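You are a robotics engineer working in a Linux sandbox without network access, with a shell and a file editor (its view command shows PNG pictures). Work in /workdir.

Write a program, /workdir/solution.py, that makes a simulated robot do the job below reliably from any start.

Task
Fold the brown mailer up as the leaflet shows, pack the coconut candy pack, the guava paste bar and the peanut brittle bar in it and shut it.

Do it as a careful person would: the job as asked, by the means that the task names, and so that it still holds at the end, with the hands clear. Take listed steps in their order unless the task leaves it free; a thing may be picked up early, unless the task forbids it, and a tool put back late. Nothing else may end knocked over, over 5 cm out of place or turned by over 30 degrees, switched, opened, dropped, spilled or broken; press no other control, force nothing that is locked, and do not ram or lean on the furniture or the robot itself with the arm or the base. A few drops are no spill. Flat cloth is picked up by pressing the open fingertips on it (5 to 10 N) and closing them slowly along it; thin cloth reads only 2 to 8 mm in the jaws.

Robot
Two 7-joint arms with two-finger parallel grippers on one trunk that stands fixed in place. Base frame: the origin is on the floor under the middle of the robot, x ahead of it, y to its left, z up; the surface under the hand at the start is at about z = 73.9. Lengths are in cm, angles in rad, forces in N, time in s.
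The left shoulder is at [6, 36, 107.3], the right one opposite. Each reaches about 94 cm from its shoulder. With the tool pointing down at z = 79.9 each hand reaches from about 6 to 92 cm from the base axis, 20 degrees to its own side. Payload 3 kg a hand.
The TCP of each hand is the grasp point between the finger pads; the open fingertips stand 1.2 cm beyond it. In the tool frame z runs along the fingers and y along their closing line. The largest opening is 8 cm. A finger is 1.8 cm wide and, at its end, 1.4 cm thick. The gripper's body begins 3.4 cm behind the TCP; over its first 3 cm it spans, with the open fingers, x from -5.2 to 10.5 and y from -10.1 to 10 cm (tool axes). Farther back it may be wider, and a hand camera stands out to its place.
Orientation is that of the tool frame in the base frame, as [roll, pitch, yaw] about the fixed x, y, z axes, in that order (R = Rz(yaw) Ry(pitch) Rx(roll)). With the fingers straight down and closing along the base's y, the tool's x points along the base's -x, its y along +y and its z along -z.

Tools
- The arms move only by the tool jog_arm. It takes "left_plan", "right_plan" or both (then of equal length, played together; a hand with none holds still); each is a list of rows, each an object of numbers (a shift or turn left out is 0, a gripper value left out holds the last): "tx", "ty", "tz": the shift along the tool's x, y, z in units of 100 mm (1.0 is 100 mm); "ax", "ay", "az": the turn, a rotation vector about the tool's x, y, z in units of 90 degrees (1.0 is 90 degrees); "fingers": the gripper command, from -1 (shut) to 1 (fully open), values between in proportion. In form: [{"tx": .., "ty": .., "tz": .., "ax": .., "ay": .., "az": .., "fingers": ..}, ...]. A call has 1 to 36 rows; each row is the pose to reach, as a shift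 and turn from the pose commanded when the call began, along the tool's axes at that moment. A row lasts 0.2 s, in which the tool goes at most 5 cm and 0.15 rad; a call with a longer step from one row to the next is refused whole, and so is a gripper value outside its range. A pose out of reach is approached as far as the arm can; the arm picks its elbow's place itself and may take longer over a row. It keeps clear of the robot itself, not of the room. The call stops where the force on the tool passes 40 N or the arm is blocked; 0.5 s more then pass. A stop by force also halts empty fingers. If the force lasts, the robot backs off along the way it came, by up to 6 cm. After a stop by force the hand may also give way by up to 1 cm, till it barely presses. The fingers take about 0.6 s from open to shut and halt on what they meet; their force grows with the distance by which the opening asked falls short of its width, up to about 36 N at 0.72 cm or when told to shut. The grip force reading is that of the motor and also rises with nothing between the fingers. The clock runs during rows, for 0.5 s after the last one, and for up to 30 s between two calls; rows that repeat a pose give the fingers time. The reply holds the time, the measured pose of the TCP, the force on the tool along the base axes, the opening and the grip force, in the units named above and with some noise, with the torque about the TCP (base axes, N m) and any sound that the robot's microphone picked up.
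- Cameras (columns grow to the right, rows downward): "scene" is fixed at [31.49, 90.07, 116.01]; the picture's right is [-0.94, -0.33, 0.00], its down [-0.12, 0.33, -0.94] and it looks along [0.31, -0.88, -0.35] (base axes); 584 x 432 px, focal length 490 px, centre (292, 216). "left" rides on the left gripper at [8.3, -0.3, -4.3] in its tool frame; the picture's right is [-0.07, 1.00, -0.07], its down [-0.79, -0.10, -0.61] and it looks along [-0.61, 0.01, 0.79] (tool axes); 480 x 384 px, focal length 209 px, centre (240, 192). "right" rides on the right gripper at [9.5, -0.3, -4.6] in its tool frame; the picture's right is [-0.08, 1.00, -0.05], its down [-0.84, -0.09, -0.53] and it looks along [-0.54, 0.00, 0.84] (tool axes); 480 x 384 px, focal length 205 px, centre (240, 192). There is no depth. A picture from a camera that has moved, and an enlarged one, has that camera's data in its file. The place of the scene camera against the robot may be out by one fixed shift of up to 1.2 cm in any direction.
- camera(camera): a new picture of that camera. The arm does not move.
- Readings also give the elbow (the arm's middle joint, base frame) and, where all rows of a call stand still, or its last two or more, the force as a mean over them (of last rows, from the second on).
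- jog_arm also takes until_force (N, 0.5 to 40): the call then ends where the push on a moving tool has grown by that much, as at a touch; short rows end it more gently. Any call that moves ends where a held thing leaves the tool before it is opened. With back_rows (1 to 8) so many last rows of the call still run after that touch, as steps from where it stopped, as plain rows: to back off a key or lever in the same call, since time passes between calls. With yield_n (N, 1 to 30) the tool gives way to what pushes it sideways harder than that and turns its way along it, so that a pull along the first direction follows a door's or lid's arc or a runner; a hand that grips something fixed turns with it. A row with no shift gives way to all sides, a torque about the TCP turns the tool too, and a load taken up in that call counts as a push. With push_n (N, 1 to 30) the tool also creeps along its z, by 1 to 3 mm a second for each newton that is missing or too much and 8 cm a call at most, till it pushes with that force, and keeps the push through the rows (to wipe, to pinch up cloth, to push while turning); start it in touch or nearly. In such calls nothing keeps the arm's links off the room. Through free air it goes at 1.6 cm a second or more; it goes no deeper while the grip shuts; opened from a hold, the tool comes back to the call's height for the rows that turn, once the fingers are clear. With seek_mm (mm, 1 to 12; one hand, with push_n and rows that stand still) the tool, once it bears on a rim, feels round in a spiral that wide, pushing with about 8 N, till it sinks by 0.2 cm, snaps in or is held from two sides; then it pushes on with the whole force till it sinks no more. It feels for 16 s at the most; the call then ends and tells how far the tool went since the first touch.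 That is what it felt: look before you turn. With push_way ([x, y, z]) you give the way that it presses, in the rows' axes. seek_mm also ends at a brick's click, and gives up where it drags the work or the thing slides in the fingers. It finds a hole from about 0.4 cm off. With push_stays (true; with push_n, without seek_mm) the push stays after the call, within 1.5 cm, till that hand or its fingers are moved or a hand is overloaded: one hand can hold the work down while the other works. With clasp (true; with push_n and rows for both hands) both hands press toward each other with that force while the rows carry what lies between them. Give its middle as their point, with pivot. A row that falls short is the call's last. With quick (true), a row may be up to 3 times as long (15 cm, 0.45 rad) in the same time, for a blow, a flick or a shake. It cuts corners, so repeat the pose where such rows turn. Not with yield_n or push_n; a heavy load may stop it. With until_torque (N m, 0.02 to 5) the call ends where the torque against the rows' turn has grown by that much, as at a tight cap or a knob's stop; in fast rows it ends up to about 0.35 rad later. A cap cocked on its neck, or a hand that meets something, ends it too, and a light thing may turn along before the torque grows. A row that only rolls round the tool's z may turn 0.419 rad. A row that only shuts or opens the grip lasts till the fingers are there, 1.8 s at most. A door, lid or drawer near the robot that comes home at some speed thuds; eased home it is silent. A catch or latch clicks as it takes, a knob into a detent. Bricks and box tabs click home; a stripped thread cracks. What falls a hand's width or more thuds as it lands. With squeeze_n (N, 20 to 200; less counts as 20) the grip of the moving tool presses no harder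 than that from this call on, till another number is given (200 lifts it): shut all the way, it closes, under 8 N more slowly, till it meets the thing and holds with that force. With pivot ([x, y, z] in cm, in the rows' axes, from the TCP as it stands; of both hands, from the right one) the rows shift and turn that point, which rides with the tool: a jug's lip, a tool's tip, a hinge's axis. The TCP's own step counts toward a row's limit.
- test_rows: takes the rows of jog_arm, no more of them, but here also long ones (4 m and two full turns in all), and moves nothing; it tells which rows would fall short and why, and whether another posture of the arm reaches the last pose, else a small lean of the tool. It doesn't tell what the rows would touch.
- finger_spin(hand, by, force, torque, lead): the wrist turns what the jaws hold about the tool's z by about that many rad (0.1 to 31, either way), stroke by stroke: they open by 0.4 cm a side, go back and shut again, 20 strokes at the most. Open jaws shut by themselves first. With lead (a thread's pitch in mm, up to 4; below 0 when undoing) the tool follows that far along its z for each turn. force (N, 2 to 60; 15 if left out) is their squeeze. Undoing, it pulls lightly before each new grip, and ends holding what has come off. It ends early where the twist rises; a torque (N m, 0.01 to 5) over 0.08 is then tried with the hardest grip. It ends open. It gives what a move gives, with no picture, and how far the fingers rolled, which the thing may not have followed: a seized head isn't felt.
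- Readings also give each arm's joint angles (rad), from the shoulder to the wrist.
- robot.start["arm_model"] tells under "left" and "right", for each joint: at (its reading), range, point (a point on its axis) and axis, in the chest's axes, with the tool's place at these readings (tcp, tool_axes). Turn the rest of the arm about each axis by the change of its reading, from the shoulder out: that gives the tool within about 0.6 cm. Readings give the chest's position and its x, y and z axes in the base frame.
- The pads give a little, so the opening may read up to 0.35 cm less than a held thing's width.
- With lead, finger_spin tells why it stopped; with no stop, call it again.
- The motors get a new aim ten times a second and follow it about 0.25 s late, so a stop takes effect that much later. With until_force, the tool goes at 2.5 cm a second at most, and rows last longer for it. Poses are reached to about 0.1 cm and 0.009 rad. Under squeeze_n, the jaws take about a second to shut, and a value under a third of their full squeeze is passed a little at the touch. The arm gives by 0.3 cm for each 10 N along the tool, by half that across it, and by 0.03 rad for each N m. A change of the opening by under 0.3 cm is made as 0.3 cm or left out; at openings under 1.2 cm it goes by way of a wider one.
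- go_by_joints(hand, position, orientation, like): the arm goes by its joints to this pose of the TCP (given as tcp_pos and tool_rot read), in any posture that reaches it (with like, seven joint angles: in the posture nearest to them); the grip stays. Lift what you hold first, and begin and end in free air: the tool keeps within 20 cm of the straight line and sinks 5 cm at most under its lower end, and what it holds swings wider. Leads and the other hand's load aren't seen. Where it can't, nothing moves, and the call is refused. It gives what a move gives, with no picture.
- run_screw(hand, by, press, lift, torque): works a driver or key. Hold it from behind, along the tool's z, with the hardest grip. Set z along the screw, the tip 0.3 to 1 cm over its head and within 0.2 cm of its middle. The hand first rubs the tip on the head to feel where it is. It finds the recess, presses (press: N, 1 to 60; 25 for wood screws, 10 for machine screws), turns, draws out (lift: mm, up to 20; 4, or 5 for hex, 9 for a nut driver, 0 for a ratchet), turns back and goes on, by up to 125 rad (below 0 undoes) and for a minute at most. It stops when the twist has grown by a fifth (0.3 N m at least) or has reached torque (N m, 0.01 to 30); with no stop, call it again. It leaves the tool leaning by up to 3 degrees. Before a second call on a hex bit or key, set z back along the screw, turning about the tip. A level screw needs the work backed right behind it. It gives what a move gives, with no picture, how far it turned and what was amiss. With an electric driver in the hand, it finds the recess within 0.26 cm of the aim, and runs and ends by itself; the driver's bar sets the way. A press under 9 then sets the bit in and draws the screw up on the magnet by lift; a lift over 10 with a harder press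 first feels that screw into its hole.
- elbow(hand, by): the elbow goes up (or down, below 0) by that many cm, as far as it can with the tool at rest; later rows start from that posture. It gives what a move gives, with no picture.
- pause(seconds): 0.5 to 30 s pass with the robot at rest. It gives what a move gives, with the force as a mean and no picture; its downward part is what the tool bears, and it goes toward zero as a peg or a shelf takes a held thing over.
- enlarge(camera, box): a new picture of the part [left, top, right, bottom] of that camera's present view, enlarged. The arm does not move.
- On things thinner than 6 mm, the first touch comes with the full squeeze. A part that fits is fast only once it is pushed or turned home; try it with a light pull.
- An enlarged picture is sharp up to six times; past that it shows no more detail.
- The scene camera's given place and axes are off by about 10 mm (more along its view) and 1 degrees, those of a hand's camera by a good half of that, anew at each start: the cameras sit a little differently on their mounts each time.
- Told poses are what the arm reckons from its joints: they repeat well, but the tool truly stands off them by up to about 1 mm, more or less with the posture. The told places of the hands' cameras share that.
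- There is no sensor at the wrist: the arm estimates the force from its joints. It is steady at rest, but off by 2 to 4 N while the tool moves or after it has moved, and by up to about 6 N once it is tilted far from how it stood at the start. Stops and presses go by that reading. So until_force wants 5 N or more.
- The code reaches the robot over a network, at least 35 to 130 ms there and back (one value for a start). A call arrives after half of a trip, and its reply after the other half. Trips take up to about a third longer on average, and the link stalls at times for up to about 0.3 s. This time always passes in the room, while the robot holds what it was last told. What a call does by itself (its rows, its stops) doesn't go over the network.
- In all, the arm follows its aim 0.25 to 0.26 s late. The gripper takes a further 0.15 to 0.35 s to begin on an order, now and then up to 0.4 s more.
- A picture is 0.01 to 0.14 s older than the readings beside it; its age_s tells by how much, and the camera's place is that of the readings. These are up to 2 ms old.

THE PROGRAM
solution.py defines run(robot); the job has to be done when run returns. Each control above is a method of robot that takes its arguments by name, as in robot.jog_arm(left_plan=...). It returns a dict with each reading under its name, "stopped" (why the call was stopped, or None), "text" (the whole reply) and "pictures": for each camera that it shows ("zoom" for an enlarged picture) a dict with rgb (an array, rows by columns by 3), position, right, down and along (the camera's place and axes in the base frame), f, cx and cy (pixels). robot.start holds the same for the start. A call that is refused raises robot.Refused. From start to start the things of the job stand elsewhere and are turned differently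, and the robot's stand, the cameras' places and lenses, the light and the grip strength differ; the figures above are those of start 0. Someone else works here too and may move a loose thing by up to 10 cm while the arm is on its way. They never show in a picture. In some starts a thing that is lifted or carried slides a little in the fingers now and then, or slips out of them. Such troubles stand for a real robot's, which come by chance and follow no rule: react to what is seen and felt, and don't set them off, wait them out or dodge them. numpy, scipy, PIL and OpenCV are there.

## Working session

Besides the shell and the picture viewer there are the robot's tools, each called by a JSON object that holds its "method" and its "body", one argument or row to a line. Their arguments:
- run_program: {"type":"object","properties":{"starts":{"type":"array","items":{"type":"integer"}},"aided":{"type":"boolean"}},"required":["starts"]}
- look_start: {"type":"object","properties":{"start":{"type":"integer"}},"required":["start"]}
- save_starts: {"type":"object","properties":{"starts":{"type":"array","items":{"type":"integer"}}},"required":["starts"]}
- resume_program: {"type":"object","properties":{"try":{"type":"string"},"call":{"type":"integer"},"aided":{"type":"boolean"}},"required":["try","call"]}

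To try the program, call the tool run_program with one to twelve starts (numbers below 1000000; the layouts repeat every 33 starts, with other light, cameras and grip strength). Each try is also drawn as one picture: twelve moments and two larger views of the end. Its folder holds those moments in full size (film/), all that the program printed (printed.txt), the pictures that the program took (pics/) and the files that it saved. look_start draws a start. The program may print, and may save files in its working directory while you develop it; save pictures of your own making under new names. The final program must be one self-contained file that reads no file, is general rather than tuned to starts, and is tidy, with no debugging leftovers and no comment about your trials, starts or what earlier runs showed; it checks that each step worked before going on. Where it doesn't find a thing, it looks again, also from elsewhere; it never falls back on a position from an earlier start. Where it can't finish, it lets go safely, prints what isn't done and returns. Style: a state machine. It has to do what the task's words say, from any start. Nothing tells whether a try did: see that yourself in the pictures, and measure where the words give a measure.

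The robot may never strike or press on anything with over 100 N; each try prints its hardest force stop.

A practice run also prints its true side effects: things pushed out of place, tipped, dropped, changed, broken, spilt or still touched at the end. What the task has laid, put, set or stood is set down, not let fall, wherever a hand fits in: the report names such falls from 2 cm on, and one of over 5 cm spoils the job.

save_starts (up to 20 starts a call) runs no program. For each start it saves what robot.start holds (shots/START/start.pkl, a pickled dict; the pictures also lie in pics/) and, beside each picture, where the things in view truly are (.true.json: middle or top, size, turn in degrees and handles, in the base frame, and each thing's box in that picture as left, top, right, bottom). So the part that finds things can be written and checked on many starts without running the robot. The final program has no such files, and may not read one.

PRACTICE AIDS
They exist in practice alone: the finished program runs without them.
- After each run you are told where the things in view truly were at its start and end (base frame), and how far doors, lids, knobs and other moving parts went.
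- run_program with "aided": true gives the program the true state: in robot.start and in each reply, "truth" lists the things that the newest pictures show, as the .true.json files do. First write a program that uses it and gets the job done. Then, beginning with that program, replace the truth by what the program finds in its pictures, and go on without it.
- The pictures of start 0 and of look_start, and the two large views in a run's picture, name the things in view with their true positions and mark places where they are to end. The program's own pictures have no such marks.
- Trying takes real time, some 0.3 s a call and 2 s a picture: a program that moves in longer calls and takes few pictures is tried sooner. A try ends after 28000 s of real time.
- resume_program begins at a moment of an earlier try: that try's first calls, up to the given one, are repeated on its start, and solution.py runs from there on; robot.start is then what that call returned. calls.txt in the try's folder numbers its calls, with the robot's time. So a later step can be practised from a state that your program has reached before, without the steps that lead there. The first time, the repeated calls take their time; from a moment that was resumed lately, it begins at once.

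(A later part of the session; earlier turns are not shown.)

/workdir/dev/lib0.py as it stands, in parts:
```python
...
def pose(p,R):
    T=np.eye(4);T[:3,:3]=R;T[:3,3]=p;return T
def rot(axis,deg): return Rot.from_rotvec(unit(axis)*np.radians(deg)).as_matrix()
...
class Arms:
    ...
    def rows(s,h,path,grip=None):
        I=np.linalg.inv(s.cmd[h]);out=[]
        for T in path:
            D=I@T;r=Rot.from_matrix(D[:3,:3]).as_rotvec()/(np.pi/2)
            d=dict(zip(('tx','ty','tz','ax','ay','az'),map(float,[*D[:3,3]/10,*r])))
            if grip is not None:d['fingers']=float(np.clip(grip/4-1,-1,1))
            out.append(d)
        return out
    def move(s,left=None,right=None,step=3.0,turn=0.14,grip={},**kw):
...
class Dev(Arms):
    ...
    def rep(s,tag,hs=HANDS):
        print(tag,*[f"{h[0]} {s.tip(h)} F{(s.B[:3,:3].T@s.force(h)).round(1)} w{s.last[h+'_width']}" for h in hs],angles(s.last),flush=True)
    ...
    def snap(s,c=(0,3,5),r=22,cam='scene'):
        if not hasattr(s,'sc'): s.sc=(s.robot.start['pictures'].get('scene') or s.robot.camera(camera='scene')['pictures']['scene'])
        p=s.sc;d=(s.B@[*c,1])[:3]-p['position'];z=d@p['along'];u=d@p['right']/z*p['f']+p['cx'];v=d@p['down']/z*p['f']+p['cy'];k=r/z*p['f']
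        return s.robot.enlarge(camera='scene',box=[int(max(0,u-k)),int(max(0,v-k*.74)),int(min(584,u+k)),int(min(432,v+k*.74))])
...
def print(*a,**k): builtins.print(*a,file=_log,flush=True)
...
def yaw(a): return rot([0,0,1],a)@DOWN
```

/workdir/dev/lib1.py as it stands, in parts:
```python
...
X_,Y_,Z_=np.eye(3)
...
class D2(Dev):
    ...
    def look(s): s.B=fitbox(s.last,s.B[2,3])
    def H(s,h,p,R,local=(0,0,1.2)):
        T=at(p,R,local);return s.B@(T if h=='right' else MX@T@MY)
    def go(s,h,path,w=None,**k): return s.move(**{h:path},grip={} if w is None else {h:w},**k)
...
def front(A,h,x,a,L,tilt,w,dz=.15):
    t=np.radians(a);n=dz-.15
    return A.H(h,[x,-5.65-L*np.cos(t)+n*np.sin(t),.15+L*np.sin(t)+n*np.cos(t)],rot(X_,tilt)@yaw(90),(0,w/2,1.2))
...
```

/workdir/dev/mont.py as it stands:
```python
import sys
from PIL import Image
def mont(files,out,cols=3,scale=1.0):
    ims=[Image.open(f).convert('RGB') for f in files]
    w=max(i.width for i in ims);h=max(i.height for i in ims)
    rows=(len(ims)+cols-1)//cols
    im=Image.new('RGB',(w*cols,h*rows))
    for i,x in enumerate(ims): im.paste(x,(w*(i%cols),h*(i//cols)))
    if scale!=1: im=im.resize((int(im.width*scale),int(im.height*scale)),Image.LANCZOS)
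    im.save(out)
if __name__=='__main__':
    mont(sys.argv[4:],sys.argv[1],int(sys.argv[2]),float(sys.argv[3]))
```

```bash
cd /workdir; ls; ls dev runs; cat dev/lib0.py dev/lib1.py; cat dev/e12.py; cat dev/last.sh
```

```text
dev
pics
runs
shots
solution.py
start0
tmp
dev:
blankposes.pkl
e1.py
e10.py
e11.py
e12.py
e2.py
e3.py
e4.py
e5.py
e6.py
e7.py
e8.py
e9.py
geo.py
handview.py
kin.py
last.sh
lib0.py
lib1.py
mont.py
rect.py
t1.py
topview.py
tru.py

runs:
003_start1
004_start27
005_start27
006_start27
007_start27
008_start27
009_start27
010_start27
011_start27
012_start27
013_start23
014_start23
015_start23
016_start23
017_start23
018_start27
019_start23
020_start23
021_start23
022_start23
023_start8
024_start8
025_start0
026_start0
027_start0
028_start0
import numpy as np, pickle, json, time
from scipy.spatial.transform import Rotation as Rot, Slerp
np.set_printoptions(precision=2,suppress=True,linewidth=200)
HANDS=('left','right')
def unit(v):
    v=np.asarray(v,float); return v/np.linalg.norm(v)
def pose(p,R):
    T=np.eye(4);T[:3,:3]=R;T[:3,3]=p;return T
def rot(axis,deg): return Rot.from_rotvec(unit(axis)*np.radians(deg)).as_matrix()
def frame(z,x):
    z=unit(z);x=np.asarray(x,float);x=unit(x-z*(x@z));return np.column_stack([x,np.cross(z,x),z])
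def blend(A,B,s):
    r=Rot.from_matrix(A[:3,:3].T@B[:3,:3]).as_rotvec()
    return pose(A[:3,3]*(1-s)+B[:3,3]*s,A[:3,:3]@Rot.from_rotvec(r*s).as_matrix())
def gap(A,B): return np.linalg.norm(A[:3,3]-B[:3,3]),Rot.from_matrix(A[:3,:3].T@B[:3,:3]).magnitude()
def shifted(T,d):
    T=T.copy();T[:3,3]+=d;return T
def at(p,R,local=(0,0,1.2)):
    return pose(np.asarray(p,float)-R@np.asarray(local,float),R)
class Arms:
    def __init__(s,robot):
        s.robot=robot; s.last=robot.start
        if 'left_tcp_pos' not in s.last: s.last=robot.pause(seconds=0.5)
        s.cmd={h:s.meas(h) for h in HANDS}
    def meas(s,h): return pose(s.last[h+'_tcp_pos'],Rot.from_euler('xyz',s.last[h+'_tool_rot']).as_matrix())
    def force(s,h): return np.array(s.last[h+'_ft_force'])
    def rows(s,h,path,grip=None):
        I=np.linalg.inv(s.cmd[h]);out=[]
        for T in path:
            D=I@T;r=Rot.from_matrix(D[:3,:3]).as_rotvec()/(np.pi/2)
            d=dict(zip(('tx','ty','tz','ax','ay','az'),map(float,[*D[:3,3]/10,*r])))
            if grip is not None:d['fingers']=float(np.clip(grip/4-1,-1,1))
            out.append(d)
        return out
    def move(s,left=None,right=None,step=3.0,turn=0.14,grip={},**kw):
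        way={h:([w] if isinstance(w,np.ndarray) else list(w)) for h,w in (('left',left),('right',right)) if w is not None}
        n=max(len(w) for w in way.values())
        way={h:[s.cmd[h]]+w+[w[-1]]*(n-len(w)) for h,w in way.items()}
        path={h:[] for h in way}
        for i in range(n):
            k=max(max(int(np.ceil(d/step-1e-6)),int(np.ceil(a/turn-1e-6)),1) for d,a in (gap(w[i],w[i+1]) for w in way.values()))
            for h,w in way.items(): path[h]+=[blend(w[i],w[i+1],(j+1)/k) for j in range(k)]
        N=len(next(iter(path.values())))
        for i in range(0,N,36):
            s.last=r=s.robot.jog_arm(**{h+'_plan':s.rows(h,p[i:i+36],grip.get(h)) for h,p in path.items()},**kw)
            extra={k:v for k,v in r.items() if k not in('text','truth','pictures','t','stopped','stops so far') and not k.startswith(('left_','right_','chest','stopped in')) and 'joints allow' not in k}
            if extra: print('   EXTRA',extra)
            for h,p in path.items(): s.cmd[h]=p[i:i+36][-1]
            far=[k for k in r if 'out of reach' in k]
            if r['stopped'] or far or 'push_n' in kw:
                if r['stopped'] or far: 
                    print('   STOP',r['stopped'],far)
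                    if 'until_force' not in kw and 'push_n' not in kw: raise RuntimeError('stopped')
                for h in path: s.cmd[h]=s.meas(h)
                return False
        return True
    def sync(s,*hs):
        for h in hs or HANDS: s.cmd[h]=s.meas(h)
    def grip(s,**g):
        return s.move(**{h:s.cmd[h] for h in g},grip=g)
def tru(r): return {t['name'].replace('brown mailer ',''):t for t in r['truth']}
def boxframe(r):
    m=tru(r)['brown mailer']
    return pose([m['centre'][0],m['centre'][1],m['foot_top_z'][0]],rot([0,0,1],m['yaw']))
def ab(n): return ''.join(w[0] for w in n.split()).upper() if n!='lid' else 'lid'
def angles(r):
    T=tru(r);m=T.get('brown mailer',{})
    return ' '.join(f"{ab(n)}={t['now']:.0f}" for n,t in sorted(T.items()) if abs(t.get('now',0))>.6)+f" | {m.get('centre')} yaw {m.get('yaw')} tilt {m.get('tilt')}"
class Dev(Arms):
    def __init__(s,robot,B=None):
        super().__init__(robot); s.B=boxframe(s.last) if B is None else B
    def tip(s,h): return (np.linalg.inv(s.B)@s.meas(h)@[0,0,1.2,1])[:3]
    def rep(s,tag,hs=HANDS):
        print(tag,*[f"{h[0]} {s.tip(h)} F{(s.B[:3,:3].T@s.force(h)).round(1)} w{s.last[h+'_width']}" for h in hs],angles(s.last),flush=True)
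    def P(s,p,R,local=(0,0,1.2)): return s.B@at(p,R,local)
    def snap(s,c=(0,3,5),r=22,cam='scene'):
        if not hasattr(s,'sc'): s.sc=(s.robot.start['pictures'].get('scene') or s.robot.camera(camera='scene')['pictures']['scene'])
        p=s.sc;d=(s.B@[*c,1])[:3]-p['position'];z=d@p['along'];u=d@p['right']/z*p['f']+p['cx'];v=d@p['down']/z*p['f']+p['cy'];k=r/z*p['f']
        return s.robot.enlarge(camera='scene',box=[int(max(0,u-k)),int(max(0,v-k*.74)),int(min(584,u+k)),int(min(432,v+k*.74))])
DOWN=frame([0,0,-1],[0,-1,0])
import builtins
_log=open('log.txt','w')
def print(*a,**k): builtins.print(*a,file=_log,flush=True)
def press(A,h,n):
    A.move(**{h:[A.cmd[h]]*4},push_n=n,push_stays=True,push_way=list(map(float,A.cmd[h][:3,:3].T@[0,0,-1])))
def release(A,h,up=2):
    A.move(**{h:shifted(A.cmd[h],[0,0,up])});A.sync(h)
def yaw(a): return rot([0,0,1],a)@DOWN
MX=np.diag([-1.,1,1,1]);MY=np.diag([1.,-1,1,1])
X_,Y_,Z_=np.eye(3)
OTHER={'left':'right','right':'left'}
REF={'front wall':(0,-5.65),'back wall':(0,5.65),'left outer wall':(-9.82,0),'right outer wall':(9.82,0)}
FLAT={'left inner wall':(-18.02,0),'right inner wall':(18.02,0),'left wall top':(-17.33,0),'right wall top':(17.33,0),'lid':(0,13.15)}
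def fitbox(r,z):
    T=tru(r);m=T['brown mailer'];a=[(0,0)];b=[m['centre'][:2]]
    for n,p in {**REF,**FLAT}.items():
        if n in T and (n in REF or abs(T[n]['pivot'][2]-m['centre'][2])<.25): a.append(p);b.append(T[n]['pivot'][:2])
    a=np.array(a,float);b=np.array(b);A0=a-a.mean(0);B0=b-b.mean(0)
    t=np.degrees(np.arctan2((A0[:,0]*B0[:,1]-A0[:,1]*B0[:,0]).sum(),(A0*B0).sum())) if len(a)>2 else m['yaw']
    t=m['yaw']+np.clip((t-m['yaw']+180)%360-180,-.5,.5)
    R=rot(Z_,t);return pose([*(b.mean(0)-R[:2,:2]@a.mean(0)),z],R)
class D2(Dev):
    def __init__(s,robot,z=None):
        super().__init__(robot);s.seen={}
        if z: s.B=fitbox(s.last,z)
    def look(s): s.B=fitbox(s.last,s.B[2,3])
    def H(s,h,p,R,local=(0,0,1.2)):
        T=at(p,R,local);return s.B@(T if h=='right' else MX@T@MY)
    def go(s,h,path,w=None,**k): return s.move(**{h:path},grip={} if w is None else {h:w},**k)
    def up(s,h,d): s.go(h,shifted(s.cmd[h],[0,0,d]))
    def wait(s,t): s.last=s.robot.pause(seconds=t)
    def rep(s,tag,hs=HANDS):
        T=tru(s.last);m=T.get('brown mailer');o=''
        if m:
            D=np.linalg.inv(s.B)@fitbox(s.last,m['centre'][2]-.15);o=f"| {D[:3,3].round(1)} {np.degrees(np.arctan2(D[1,0],D[0,0])):.1f} t{m['tilt']}"
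        ch=[]
        for n,t in sorted(T.items()):
            if 'now' in t and abs(t['now']-s.seen.get(n,0))>1.2: ch.append(f"{ab(n)}={t['now']:.0f}");s.seen[n]=t['now']
        snd=[v for k,v in s.last.items() if 'sound' in k or 'heard' in k]
        print(tag,*[f"{h[0]}{s.tip(h).round(1)}F{(s.B[:3,:3].T@s.force(h)).round().astype(int)}" for h in hs],*ch,o,*snd)
def touch(A,h,p,R):
    A.go(h,A.H(h,[*p,1.5],R));A.go(h,[A.H(h,[*p,.5],R),A.H(h,[*p,-.25],R)],step=.4);z=A.tip(h)[2]+.01;A.up(h,1);return z
def align(A,G):
    R=yaw(90);c=np.array([14.75+.86+.15,5.8+1.33+.15])
    A.move(right=A.H('right',[*c,4],R),left=A.H('left',[*c*[1,-1],4],R),grip={'left':0,'right':0})
    zs=[touch(A,'right',c+.5,R),touch(A,'left',(c+.5)*[1,-1],R)];print('z',zs,A.B[2,3]+np.mean(zs));A.B[2,3]+=np.mean(zs)
    def both(d,z): return dict(right=A.H('right',[*c+d,z],R),left=A.H('left',[*(c+d)*[1,-1],z],R))
    A.move(**both(.5,.08),step=.5);A.move(**both(0,.08));A.rep('in')
    B0=A.B;G=pose([G[0],G[1],B0[2,3]],rot(Z_,G[2]));W=[]
    for s in np.linspace(0,1,6)[1:]: A.B=blend(B0,G,s);W.append(both(0,.08))
    A.move(**{h:[w[h] for w in W] for h in HANDS},step=1.2);A.rep('moved')
    A.move(**{h:[both(.4,.1)[h],both(.4,4)[h]] for h in HANDS});A.look()
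def front(A,h,x,a,L,tilt,w,dz=.15):
    t=np.radians(a);n=dz-.15
    return A.H(h,[x,-5.65-L*np.cos(t)+n*np.sin(t),.15+L*np.sin(t)+n*np.cos(t)],rot(X_,tilt)@yaw(90),(0,w/2,1.2))
def liftfront(A):
    RL=rot(X_,-8)@rot(Y_,8)@yaw(180);X=5
    A.move(left=A.H('left',[3,4,2],RL),right=[A.H('right',[15,-10,4],yaw(90)),front(A,'right',X,0,8.1,3,8,2)],grip={'right':8})
    A.go('left',[A.H('left',[3,4,.9],RL),A.H('left',[3,4,-.1],RL)],step=.35);A.rep('press')
    F=lambda a,L,t,dz=.09:front(A,'right',X,a,L,t,8,dz)
    A.go('right',[F(0,8.1,3),F(0,7.1,3)],step=.7);A.rep('pre')
    A.go('right',[F(a,7.05,3-.35*a) for a in (4,8,12,17,22,28)]);A.rep('up');A.wait(2)
    A.go('right',[F(28,8.3,0),F(14,8.3,3),F(0,8.1,3,.12)],step=1.5);A.rep('off')
    A.go('right',[F(0,7.3,3,.12),F(10,7.2,5),F(20,7.0,12),F(30,6.6,22),F(42,6,32),F(55,5.2,35)]);A.rep('under')
    A.go('right',front(A,'right',X,55,5.2,35,0));A.go('right',[A.cmd['right']],0);A.rep('pinch');print(A.last['right_width'])
def flip(A):
    X=5;RL=rot(Y_,10)@yaw(180)
    A.go('left',[shifted(A.cmd['left'],[0,0,2]),A.H('left',[6,21,2],RL)])
    A.go('right',[front(A,'right',X,a,5.2,90-a,0) for a in (67,78,90)]);A.rep('90')
    A.go('left',[A.H('left',[6,21,.9],RL),A.H('left',[6,21,0],RL)],step=.35);A.rep('press')
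    def Q(a,c=0): t=np.radians(a);r=11.3-c;return A.H('right',[X,5.65-r*np.cos(t),5.35+r*np.sin(t)],yaw(90))
    A.go('right',[Q(a,.05) for a in range(10,71,10)]);A.rep('70');A.snap((0,8,10),28)
    A.go('right',[Q(80,.25),Q(88,.45)]);A.rep('88')
    A.go('left',[shifted(A.cmd['left'],[0,0,4]),A.H('left',[22,12,22],yaw(150))]);A.rep('free')
    A.go('right',[Q(100,.4),Q(110,.25),Q(120,.1),Q(130)]);A.rep('130')
    A.go('right',[Q(140),Q(150),Q(162)]);A.rep('162');A.snap((0,8,10),28);A.wait(6)
    A.go('right',[Q(a) for a in range(150,89,-15)]);A.rep('90')
    A.go('right',[Q(a) for a in range(75,-1,-15)]);A.rep('0');A.snap((0,8,10),28)
def run(robot):
    A=D2(robot,73.875)
    RL=rot(Y_,25)@yaw(90);X=5.5;e=(.86,0,1.2)
    A.move(left=A.H('left',[1,0,2],RL,e),right=[A.H('right',[15,-10,4],yaw(90)),front(A,'right',X,0,8.1,3,8,2)],grip={'right':8,'left':7})
    for ov,t,dz in ((.7,3,.05),(.7,3,.05),(.4,3,.05),(.25,3,.05)):
      try:
        A.look()
        A.go('left',[A.H('left',[1,0,.9],RL,e),A.H('left',[1.1,-.1,-.7],RL,e)],step=.3);A.look();A.rep(f'--- {ov} {t} {dz}',['left'])
        F=lambda a,L,t,dz=dz:front(A,'right',X,a,L,t,8,dz)
        A.go('right',[F(0,8.1,t),F(0,7.45-ov,t)],step=.7);A.rep('pre')
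        for a in ((2,4),(7,10),(14,18),(23,28)):
            A.go('right',[F(b,7.45-ov,t-.35*b) for b in a]);A.rep(f'up {a[1]} {(A.meas("right")-A.cmd["right"])[:3,3]}',['right'])
            if tru(A.last)['front wall']['now']<a[1]/2:break
        A.go('right',[F(28,9,0)]);A.rep('off',[])
        A.up('left',2)
        A.go('right',[A.H('right',[X,-16,4],yaw(90)),A.H('right',[X,-16,1],yaw(90)),A.H('right',[X,-16,.2],yaw(90))],step=.7);A.wait(3);A.up('right',2);A.rep('flat',[])
      except RuntimeError: A.sync();A.up('right',2);A.up('left',2)
#!/bin/bash
# usage: last.sh [cols] [scale]
d=$(ls -d /workdir/runs/*/ | sort -V | tail -1); echo $d; cat $d/log.txt
ls $d/pics/*_zoom.png >/dev/null 2>&1 && python3 /workdir/dev/mont.py /workdir/tmp/a.png ${1:-3} ${2:-0.8} $d/pics/*_zoom.png
date
```

View /workdir/start0/pics/000_scene.png

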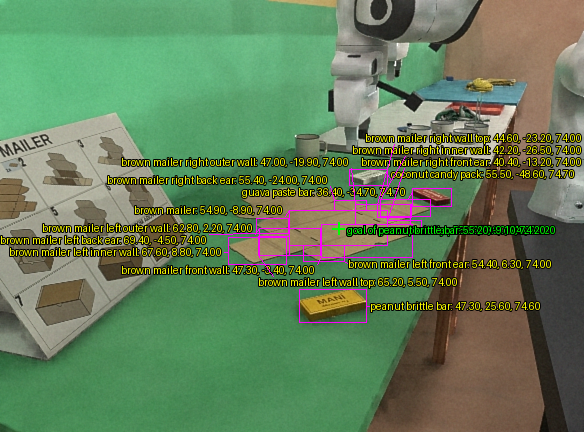

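```bash
cd /workdir; cat > dev/e13.py <<'EOF'
def run(robot):
    A=D2(robot,73.875)
    RL=yaw(180);X=5;HP=[3,22]
    A.move(left=A.H('left',[*HP,2],RL),right=[A.H('right',[15,-10,4],yaw(90)),front(A,'right',X,0,8.1,3,8,2)],grip={'right':8,'left':8})
    A.go('left',[A.H('left',[*HP,.9],RL),A.H('left',[*HP,-.4],RL)],step=.35);A.look();A.rep('press',['left'])
    E=lambda y,z,t:A.H('right',[X,y,z],rot(X_,t)@yaw(90),(0,4,1.2))
    ov=.3
    A.go('right',[E(-13.8,.08,3),E(-13.1+ov,.08,3)],step=.7);A.rep('pre')
    for z,t in ((1,1),(2,1),(3.5,10),(3.8,35)):
        A.go('right',E(-13.1+ov+z*z/38,z,t),step=.5);A.rep(f'z{z}',['right'])
    A.go('right',front(A,'right',X,55,5.2,35,0),step=.5);A.rep('in',['right']);A.snap((0,0,5),22)
    A.go('right',[A.cmd['right']],0);A.rep('pinch');print(A.last['right_width'],A.last['right_torque'])
    A.go('right',[front(A,'right',X,a,5.2,90-a,0) for a in (67,78,90)]);A.rep('90');print(A.last['right_width'],A.last['right_torque'])
    def Q(a,c=0): t=np.radians(a);r=11.3-c;return A.H('right',[X,5.65-r*np.cos(t),5.35+r*np.sin(t)],yaw(90))
    r=robot.test_rows(right_plan=A.rows('right',[Q(a) for a in range(10,171,10)]));print(r['text'][:400])
    for a in (30,60,90,120):
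        A.go('right',[Q(b,.05) for b in (a-20,a-10,a)]);A.rep(f'Q{a}');print(A.last['right_width'],A.last['right_torque'])
    A.snap((0,8,10),28)
EOF
cat dev/lib0.py dev/lib1.py dev/e13.py > solution.py
```

```text
(no output)
```

{"method": "resume_program", "body": {
  "try": "025_start0",
  "call": 11,
  "aided": true
}}

```text
start 0: the program crashed; ended at 36 s after 15 calls; force stops 0; side effects: sweets box lid is still touched; picture: runs/029_start0/film.png
truly, at the start (base frame, cm): brown mailer middle [54.9, -8.9, 74.0], turned -126.0 degrees; coconut candy pack middle [55.5, -48.6, 74.7]; brown mailer inside top [55.2, -9.1, 74.2], turned -126.0 degrees; guava paste bar middle [36.4, -34.7, 74.7], turned 133.0 degrees; peanut brittle bar middle [47.3, 25.6, 74.6], turned -139.0 degrees; brown mailer left front ear middle [54.4, 6.3, 74.0], turned to -0.0 degrees (shut 90.0, open 0.0); brown mailer front wall middle [47.3, -3.4, 74.0], turned to 0.0 degrees (shut 90.0, open 0.0); brown mailer left outer wall middle [62.8, 2.2, 74.0], turned to -0.0 degrees (shut 90.0, open 0.0); brown mailer left wall top middle [65.2, 5.5, 74.0], turned to 0.0 degrees (shut 90.0, open 0.0); brown mailer left inner wall middle [67.6, 8.8, 74.0], turned to 0.0 degrees (shut 90.0, open 0.0); brown mailer right front ear middle [40.4, -13.2, 74.0], turned to -0.0 degrees (shut 90.0, open 0.0); brown mailer right inner wall middle [42.2, -26.5, 74.0], turned to 0.0 degrees (shut 90.0, open 0.0); brown mailer right wall top middle [44.6, -23.2, 74.0], turned to 0.0 degrees (shut 90.0, open 0.0); brown mailer right back ear middle [55.4, -24.0, 74.0], turned to 0.0 degrees (shut 90.0, open 0.0); brown mailer left back ear middle [69.4, -4.5, 74.0],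 turned to 0.0 degrees (shut 90.0, open 0.0); brown mailer right outer wall middle [47.0, -19.9, 74.0], turned to -0.0 degrees (shut 90.0, open 0.0)
truly, at the end (base frame, cm): brown mailer middle [49.7, -7.2, 74.0], turned -91.0 degrees; coconut candy pack middle [55.5, -48.6, 74.7]; brown mailer inside top [50.1, -7.2, 74.2], turned -91.0 degrees; guava paste bar middle [36.4, -34.7, 74.7], turned 133.0 degrees; peanut brittle bar middle [47.3, 25.6, 74.6], turned -139.0 degrees; brown mailer lid middle [68.3, -7.5, 74.0], turned to 0.1 degrees (shut 90.0, open 0.0); brown mailer tuck flap middle [77.2, -7.6, 74.0], turned to 0.0 degrees (shut 90.0, open 0.0); brown mailer left lid wing middle [68.4, 4.0, 74.0], turned to 0.0 degrees (shut 90.0, open 0.0); brown mailer back wall middle [59.1, -7.3, 74.0], turned to -0.2 degrees (shut 90.0, open 0.0); brown mailer right lid wing middle [68.1, -18.9, 74.0], turned to 0.0 degrees (shut 90.0, open 0.0); brown mailer left back ear middle [59.1, 4.7, 74.0], turned to 0.0 degrees (shut 90.0, open 0.0); brown mailer right outer wall middle [49.5, -20.8, 74.0], turned to 0.0 degrees (shut 90.0, open 0.0); brown mailer front wall middle [40.3, -7.0, 74.1], turned to 0.7 degrees (shut 90.0, open 0.0); brown mailer right front ear middle [40.3, -19.1, 74.1], turned to -0.0 degrees (shut 90.0, open 0.0); brown mailer right back ear middle [58.8, -19.3, 74.0], turned to 0.0 degrees (shut 90.0, open 0.0); brown mailer right wall top middle [49.4, -24.9, 74.0], turned to -0.0 degrees (shut 90.0, open 0.0)
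truly, parts that move: brown mailer left front ear turns from 90 (shut) to 0 (open) degrees: -0 at the start, -0 to 0.8 on the way, 0.8 at the end; brown mailer front wall turns from 90 (shut) to 0 (open) degrees: 0 at the start, 0 to 0.7 on the way, 0.7 at the end; brown mailer left outer wall turns from 90 (shut) to 0 (open) degrees: -0 at the start, -0 to -0 on the way, -0 at the end; brown mailer left wall top turns from 90 (shut) to 0 (open) degrees: 0 at the start, 0 to 0 on the way, 0 at the end; brown mailer left inner wall turns from 90 (shut) to 0 (open) degrees: 0 at the start, 0 to 0 on the way, 0 at the end; brown mailer right front ear turns from 90 (shut) to 0 (open) degrees: -0 at the start, -0 to -0 on the way, -0 at the end; brown mailer right inner wall turns from 90 (shut) to 0 (open) degrees: 0 at the start, 0 to 0 on the way, 0 at the end; brown mailer right wall top turns from 90 (shut) to 0 (open) degrees: 0 at the start, 0 to 0 on the way, -0 at the end
Traceback (most recent call last):
  File "solution.py", line 175, in run
    A.go('right',[Q(b,.05) for b in (a-20,a-10,a)]);A.rep(f'Q{a}');print(A.last['right_width'],A.last['right_torque'])
    ~~~~^^^^^^^^^^^^^^^^^^^^^^^^^^^^^^^^^^^^^^^^^^^
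  File "solution.py", line 109, in go
    def go(s,h,path,w=None,**k): return s.move(**{h:path},grip={} if w is None else {h:w},**k)
                                        ~~~~~~^^^^^^^^^^^^^^^^^^^^^^^^^^^^^^^^^^^^^^^^^^^^^^^^
  File "solution.py", line 53, in move
    if 'until_force' not in kw and 'push_n' not in kw: raise RuntimeError('stopped')
                                                       ^^^^^^^^^^^^^^^^^^^^^^^^^^^^^
RuntimeError: stopped
```

```bash
cd /workdir; bash dev/last.sh 2 0.8
```

```text
/workdir/runs/029_start0/
press l[-2.9 22.   0.3]F[-3 -7 15] | [ 0.  0. -0.] 0.0 t0
pre l[-2.9 22.2  0.3]F[-1 -3 13] r[ 5.  -8.9  0.3]F[ 1 -6 -1] | [ 0.1  0.2 -0. ] 0.3 t0
z1 r[ 5.  -8.9  1.2]F[ 0 -4 -3] BW=1 | [0.1 0.2 0.4] 0.3 t2
z2 r[ 4.9 -8.8  2.1]F[ 3 -6 -2] lid=2 | [0.1 0.3 0.8] 0.2 t5
z3.5 r[ 5.  -8.5  4.3]F[ 0  0 -2] BW=-0 lid=0 | [ 0.1  0.2 -0. ] 0.4 t0
z3.8 r[ 4.9 -9.1  6.2]F[-2 -1 -2] | [ 0.1  0.2 -0. ] 0.3 t0
in r[ 4.9 -8.6  4.5]F[ 2 -1  1] | [ 0.1  0.2 -0. ] 0.3 t0
pinch l[-2.9 22.2  0.3]F[-2 -3 13] r[ 5.  -8.6  4.5]F[ 1 -2  0] | [ 0.1  0.2 -0. ] 0.3 t0
0.0 [0.0, -0.22, 0.09]
90 l[-3.  22.1  0.3]F[-3 -4 15] r[ 5.  -5.6  5.5]F[ 2 -1 -1] | [ 0.1  0.1 -0. ] 0.3 t0
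0.0 [0.06, -0.09, 0.06]
right hand would fall short: row 6, 7, 8, 9, 10, 11, 12, 13, 14, 15, 16, 17 (row 6: the arm would meet the other arm; short by 0.6 cm and 0.0 rad; no clear posture reaches the last pose from here; it does with the tool turned by [0.192, 0.175, 0.0] rad about the base axes)
Q30 l[-3.  22.1  0.3]F[-3 -5 15] r[ 5.  -4.1 11.2]F[ 0  1 -2] | [ 0.1  0.1 -0. ] 0.3 t0
0.0 [0.05, 0.14, 0.04]
   EXTRA {'right hand out of reach, approached as far as the arm can': 'row 3 (row 3: the arm would meet the other arm; short by 0.6 cm and 0.0 rad)'}
   STOP None ['right hand out of reach, approached as far as the arm can']
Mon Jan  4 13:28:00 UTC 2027
```

```bash
cd /workdir; cat > dev/e14.py <<'EOF'
def run(robot):
    A=D2(robot,73.875)
    def test(**p):
        r=robot.test_rows(**{h+'_plan':A.rows(h,v) for h,v in p.items()})
        k=[v for k,v in r.items() if 'fall short' in k]
        return 'ok' if not k else str(k[0])[:6]+str(k[0])[str(k[0]).index('('):][:45]
    L0=A.H('left',[30,5,20],yaw(120))
    for X in (22,26,30,34):
        for Y in (-15,-5):
            print(X,Y,[test(right=[pose([40,Y,85],A.B[:3,:3]@yaw(90))]+[pose([X,Y,76],A.B[:3,:3]@rot(X_,t)@yaw(90)) for t in (0,10,20,30,40,50)],left=[L0]*7)])
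    for BX,BY in ((38,-5),(46,-5)):
        A.B=pose([BX,BY,73.875],rot(Z_,-90))
        def Q(a,X=7.5): t=np.radians(a);r=11.3;return A.H('right',[X,5.65-r*np.cos(t),5.35+r*np.sin(t)],yaw(90))
        for hx,t,yw in ((3,0,180),(8,0,180),(8,15,180),(8,25,180),(8,0,90),(8,20,90),(8,0,0)):
            T=A.H('left',[hx,20,0],rot(Y_,t)@yaw(yw))
            print(BX,hx,t,yw,test(right=[Q(0)]*2+[Q(a) for a in range(10,171,20)],left=[L0]+[T]*10))
EOF
cat dev/lib0.py dev/lib1.py dev/e14.py > solution.py; for i in 1 2 3 4; do echo "== e$i"; head -c 900 dev/e$i.py; done | head -70
```

```text
== e1
def run(robot):
    import os; print(os.getcwd(), os.path.exists('/workdir/dev/lib0.py'))
    A=Arms(robot); B=boxframe(robot.start); print(B)
    def rep(tag):
        I=np.linalg.inv(B)
        print(tag,*[(h[0],(I@A.meas(h)@[0,0,1.2,1])[:3],B[:3,:3].T@A.force(h)) for h in HANDS],angles(A.last))
    # top view
    R=rot([1,0,0],-32)@frame([0,0,-1],[0,-1,0])
    A.move(left=shifted(A.cmd['left'],[0,20,5]),right=B@at([0,12,36],R))
    r=robot.camera(camera='right'); pics=[r['pictures']['right']]
    print(angles(r))
    for bx in ([60,40,260,200],[220,40,420,200],[60,160,260,320],[220,160,420,320]):
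        pics.append(robot.enlarge(camera='right',box=bx)['pictures']['zoom'])
    pickle.dump((B,pics),open('top.pkl','wb'))
    robot.enlarge(camera='right',box=[90,270,200,360])
    robot.enlarge(camera='left',box=[110,250,210,330])
    rep('top')
== e2
def run(robot):
    A=Dev(robot);A.B[2,3]+=0.05;P=A.P
    A.move(left=P([-15,0,3],DOWN),right=P([6,-14.8,3],DOWN),grip={'left':8,'right':0})
    A.move(left=P([-15,0,0.8],DOWN))
    A.move(left=[A.cmd['left']]*5,push_n=25,push_stays=True);A.rep('press')
    z0=0.06
    A.move(right=P([6,-14.8,z0+.3],DOWN))
    A.move(right=P([6,-14.8,z0],DOWN));A.rep('lvl',['right'])
    for y in np.arange(-14.0,-13.0,.2):
        A.move(right=P([6,y,z0],DOWN));A.rep(f'y {y:.1f}',['right'])
        if A.force('right')[0]<-6:break
    L=-5.65-(y+0.9)
    for a in (3,6,10,15,20,30,40):
        t=np.radians(a)
        A.move(right=P([6,-5.65-L*np.cos(t)-0.9,z0+L*np.sin(t)],DOWN),step=.3);A.rep(f'a {a}',['right'])
    A.snap((3,-10,3),12)
    def arc(a,L=6.3):
        t=np.radians(a);return P([6,-5.65-L*np.cos(t)-0.9-.15,z0+L*np.sin(t)],DOWN)
    for a in (50,40,30,45,60,50,40,60,75,90,80,70,60,50):
        == e3
def run(robot):
    A=Dev(robot);A.B[2,3]+=0.05;P=A.P
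    A.move(right=P([24,12,4],DOWN),grip={'right':0})
    out=[]
    for ax,angs in (([1,0,0],(-45,-30,-20,-12,-6,0,6,12,20)),([0,1,0],(-20,-12,-6,-3,3,6,12,20))):
      for a in angs:
        R=rot(ax,a)@DOWN
        A.move(right=P([24,12,1.5],R))
        A.move(right=P([24,12,0.3+1.0*abs(np.sin(np.radians(a)))],R))
        A.move(right=[A.cmd['right']]*3,push_n=6,push_way=list(map(float,A.cmd['right'][:3,:3].T@[0,0,-1])))
        M=np.linalg.inv(A.B)@A.meas('right');n=-M[2,:3]
        print(ax,a,'n',n.round(3),'h',round(M[2,3],3),'rel tip',round(A.tip('right')[2],3),A.force('right'))
        A.move(right=shifted(A.cmd['right'],[0,0,1]))
    A.move(right=P([24,12,8],DOWN)); 
    robot.enlarge(camera='right',box=[90,270,200,360])
    A.snap((24,12,10),6)
    R=rot([1,0,0],3.5)@rot([0,0,1],90)@DOWN   # camera to the right
    def Q(y,z)== e4
def run(robot):
    A=Dev(robot);A.B[2,3]+=0.05;P=A.P
    RH=rot([0,1,0],-10)@rot([1,0,0],-12)@rot([0,0,1],-179)@DOWN
    A.move(left=[P([-15,3,15],rot([0,0,1],-90)@DOWN),P([-15,3,10],RH)],grip={'left':0})
    A.move(right=[P([25,-14.8,12],DOWN),P([3,-14.8,3],DOWN)],grip={'right':0})
    A.move(left=P([3,3,3],RH));A.rep('l')
    A.move(left=P([3,3,1],RH))
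    A.move(left=[A.cmd['left']]*5,push_n=25,push_stays=True,push_way=list(map(float,A.cmd['left'][:3,:3].T@[0,0,-1])));A.rep('press')
    z0=0.06
    A.move(right=P([3,-14.8,z0+.3],DOWN))
    A.move(right=P([3,-14.8,z0],DOWN));A.rep('lvl',['right'])
    for y in (-14,-13.85,-13.7):
        A.move(right=P([3,y,z0],DOWN));A.rep(f'y {y:.1f}',['right'])
```

{"method": "resume_program", "body": {
  "try": "025_start0",
  "call": 11,
  "aided": true
}}

```text
start 0: the program ran to its end; ended at 17 s after 22 calls; force stops 0; side effects: none; picture: runs/030_start0/film.png
truly, at the start (base frame, cm): brown mailer middle [54.9, -8.9, 74.0], turned -126.0 degrees; coconut candy pack middle [55.5, -48.6, 74.7]; brown mailer inside top [55.2, -9.1, 74.2], turned -126.0 degrees; guava paste bar middle [36.4, -34.7, 74.7], turned 133.0 degrees; peanut brittle bar middle [47.3, 25.6, 74.6], turned -139.0 degrees; brown mailer left front ear middle [54.4, 6.3, 74.0], turned to -0.0 degrees (shut 90.0, open 0.0); brown mailer front wall middle [47.3, -3.4, 74.0], turned to 0.0 degrees (shut 90.0, open 0.0); brown mailer left outer wall middle [62.8, 2.2, 74.0], turned to -0.0 degrees (shut 90.0, open 0.0); brown mailer left wall top middle [65.2, 5.5, 74.0], turned to 0.0 degrees (shut 90.0, open 0.0); brown mailer left inner wall middle [67.6, 8.8, 74.0], turned to 0.0 degrees (shut 90.0, open 0.0); brown mailer right front ear middle [40.4, -13.2, 74.0], turned to -0.0 degrees (shut 90.0, open 0.0); brown mailer right inner wall middle [42.2, -26.5, 74.0], turned to 0.0 degrees (shut 90.0, open 0.0); brown mailer right wall top middle [44.6, -23.2, 74.0], turned to 0.0 degrees (shut 90.0, open 0.0); brown mailer right back ear middle [55.4, -24.0, 74.0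], turned to 0.0 degrees (shut 90.0, open 0.0); brown mailer left back ear middle [69.4, -4.5, 74.0], turned to 0.0 degrees (shut 90.0, open 0.0); brown mailer right outer wall middle [47.0, -19.9, 74.0], turned to -0.0 degrees (shut 90.0, open 0.0)
truly, at the end (base frame, cm): brown mailer middle [49.5, -7.1, 74.0], turned -91.0 degrees; brown mailer inside top [49.9, -7.1, 74.2], turned -91.0 degrees; peanut brittle bar middle [47.3, 25.6, 74.6], turned -139.0 degrees; brown mailer left front ear middle [40.4, 5.1, 74.1], turned to 0.8 degrees (shut 90.0, open 0.0); brown mailer right back ear middle [58.5, -19.3, 74.0], turned to 0.0 degrees (shut 90.0, open 0.0); brown mailer right wall top middle [49.1, -24.8, 74.0], turned to 0.0 degrees (shut 90.0, open 0.0); brown mailer right outer wall middle [49.2, -20.7, 74.0], turned to -0.0 degrees (shut 90.0, open 0.0); brown mailer left wall top middle [49.8, 10.6, 74.0], turned to 0.0 degrees (shut 90.0, open 0.0); brown mailer left outer wall middle [49.7, 6.5, 74.0], turned to -0.0 degrees (shut 90.0, open 0.0); brown mailer right inner wall middle [49.0, -28.8, 74.0], turned to 0.0 degrees (shut 90.0, open 0.0); brown mailer left inner wall middle [49.9, 14.6, 74.0], turned to 0.0 degrees (shut 90.0, open 0.0); brown mailer right lid wing middle [67.8, -18.9, 74.0], turned to 0.0 degrees (shut 90.0, open 0.0); brown mailer front wall middle [40.1, -6.9, 74.0], turned to -0.0 degrees (shut 90.0, open 0.0); brown mailer back wall middle [58.9, -7.3, 74.0], turned to -0.0 degrees (shut 90.0, open 0.0); brown mailer right front ear middle [40.0, -18.9, 74.0], turned to 0.0 degrees (shut 90.0, open 0.0); brown mailer left back ear middle [58.9, 4.8, 74.0], turned to 0.0 degrees (shut 90.0, open 0.0)
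truly, parts that move: brown mailer left front ear turns from 90 (shut) to 0 (open) degrees: -0 at the start, -0 to 0.8 on the way, 0.8 at the end; brown mailer front wall turns from 90 (shut) to 0 (open) degrees: 0 at the start, 0 to 0 on the way, -0 at the end; brown mailer left outer wall turns from 90 (shut) to 0 (open) degrees: -0 at the start, -0 to -0 on the way, -0 at the end; brown mailer left wall top turns from 90 (shut) to 0 (open) degrees: 0 at the start, 0 to 0 on the way, 0 at the end; brown mailer left inner wall turns from 90 (shut) to 0 (open) degrees: 0 at the start, 0 to 0 on the way, 0 at the end; brown mailer right front ear turns from 90 (shut) to 0 (open) degrees: -0 at the start, -0 to -0 on the way, 0 at the end; brown mailer right inner wall turns from 90 (shut) to 0 (open) degrees: 0 at the start, 0 to 0 on the way, 0 at the end; brown mailer right wall top turns from 90 (shut) to 0 (open) degrees: 0 at the start, 0 to 0 on the way, 0 at the end
```

```bash
cd /workdir; bash dev/last.sh 2 0.8
```

```text
/workdir/runs/030_start0/
22 -15 ["row 6,(row 6: the arm would meet the robot's body; "]
22 -5 ["row 6,(row 6: the arm would meet the robot's body; "]
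26 -15 ["row 6,(row 6: the arm would meet the robot's body; "]
26 -5 ["row 6,(row 6: the arm would meet the robot's body; "]
30 -15 ['ok']
30 -5 ['ok']
34 -15 ['ok']
34 -5 ['ok']
38 3 0 180 ok
38 8 0 180 ok
38 8 15 180 ok
38 8 25 180 ok
38 8 0 90 ok
38 8 20 90 ok
38 8 0 0 ok
46 3 0 180 row 7,(row 7: the arm would meet the other arm; sho
46 8 0 180 ok
46 8 15 180 ok
46 8 25 180 ok
46 8 0 90 ok
46 8 20 90 ok
46 8 0 0 ok
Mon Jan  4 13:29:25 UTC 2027
```

```bash
cd /workdir; cat dev/topview.py dev/tru.py dev/geo.py; python3 dev/topview.py 1 0
```

```text
import sys; sys.path.insert(0,'dev')
from tru import *
import numpy as np,cv2
def top(s,S=3.2):
    d=start(s);z=truth(s)['brown mailer']['foot_top_z'][0]
    Y,X=np.meshgrid(np.arange(70,-80,-1/S),np.arange(115,5,-1/S));P=np.stack([X,Y,0*X+z],-1);out=np.zeros(X.shape+(3,),np.uint8)
    for c in ('scene','right','left'):
        p=d['pictures'][c];q=P-p['position'];w=q@p['along'];u=(q@p['right']/w*p['f']+p['cx']-.5).astype('f');v=(q@p['down']/w*p['f']+p['cy']-.5).astype('f')
        im=cv2.remap(p['rgb'],u,v,cv2.INTER_LINEAR);m=(w>0)&(u>1)&(v>1)&(u<p['rgb'].shape[1]-2)&(v<(265 if c!='scene' else 430));out[m]=im[m]
    for x in range(20,111,10):
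        for y in range(-70,70,10): cv2.circle(out,(int((70-y)*S),int((115-x)*S)),2 if (x==50 or y==0) else 1,(255,255,255),-1)
    cv2.putText(out,str(s),(5,22),0,.8,(255,255,0),2)
    return out
if __name__=='__main__':
    L=[top(int(s)) for s in sys.argv[2:]];c=int(sys.argv[1])
    while len(L)%c:L.append(L[0]*0)
    cv2.imwrite('tmp/a.png',np.vstack([np.hstack(L[i:i+c]) for i in range(0,len(L),c)])[...,::-1])
import json,pickle,glob
def truth(s):
    T={}
    for c in ('scene','right','left'):
        for t in json.load(open(f'/workdir/shots/{s}/pics/000_{c}.true.json'))['things']:
            T[t['name']]=t
    return T
def start(s): return pickle.load(open(f'/workdir/shots/{s}/start.pkl','rb'))
if __name__=='__main__':
    names=set()
    for s in range(33):
        T=truth(s); d=start(s); names|=set(T)
        m=T['brown mailer']
        print(s,m['centre'],m.get('size'),m.get('yaw'),len(T),'|',[(T[n]['centre'][:2]) if n in T else None for n in ('coconut candy pack','guava paste bar','peanut brittle bar')], d['left_tcp_pos'],d['right_tcp_pos'], d['pictures']['scene']['position'])
    print(names)
import sys; sys.path.insert(0,'dev')
from tru import *
import numpy as np, collections
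D={}
for s in range(33):
    T=truth(s); m=T['brown mailer']; a=np.radians(m['yaw']); 
    P={('base','centre'):m['centre'],('inside','top'):T['brown mailer inside']['top']}
    for n,t in T.items():
        if 'pivot' in t:
            P[(n[13:],'pivot')]=t['pivot'];P[(n[13:],'centre')]=t['centre']
            if 'handles' in t:P[(n[13:],'handle')]=t['handles'][0]
    D[s]=[np.array(m['centre'][:2]),a,{k:np.array(v[:2]) for k,v in P.items()}]
R=lambda a:np.array([[np.cos(a),-np.sin(a)],[np.sin(a),np.cos(a)]])
for it in range(5):
    L=collections.defaultdict(list)
    for c,a,P in D.values():
        for k,v in P.items(): L[k].append(R(-a)@(v-c))
    M={k:np.mean(v,0) for k,v in L.items()}
    for s,(c,a,P) in D.items():
        A=np.array([M[k] for k in P]);B=np.array(list(P.values()))
        A0=A-A.mean(0);B0=B-B.mean(0)
        a=np.arctan2((A0[:,0]*B0[:,1]-A0[:,1]*B0[:,0]).sum(),(A0*B0).sum()); D[s][1]=a; D[s][0]=B.mean(0)-R(a)@A.mean(0)
for k in sorted(M): print(k,M[k].round(2),np.std(L[k],0).round(2),len(L[k]))
pickle.dump({s:(D[s][0],D[s][1]) for s in D},open('dev/blankposes.pkl','wb'))
for s in range(33):
    T=truth(s)
    o=[]
    for n in ('coconut candy pack','guava paste bar','peanut brittle bar'):
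        t=T[n]
        if 'size' in t:o.append(t['size'])
        else:
            c=np.array(t['corners']);o.append(sorted([round(float(np.linalg.norm(c[1]-c[0])),1),round(float(np.linalg.norm(c[2]-c[1])),1),round(t['top_z']-float(c[0,2]),1)])[::-1])
    print(s,o, {k:v for k,v in T['leaflet'].items() if k not in('name','box')} if 'leaflet' in T else '')
```

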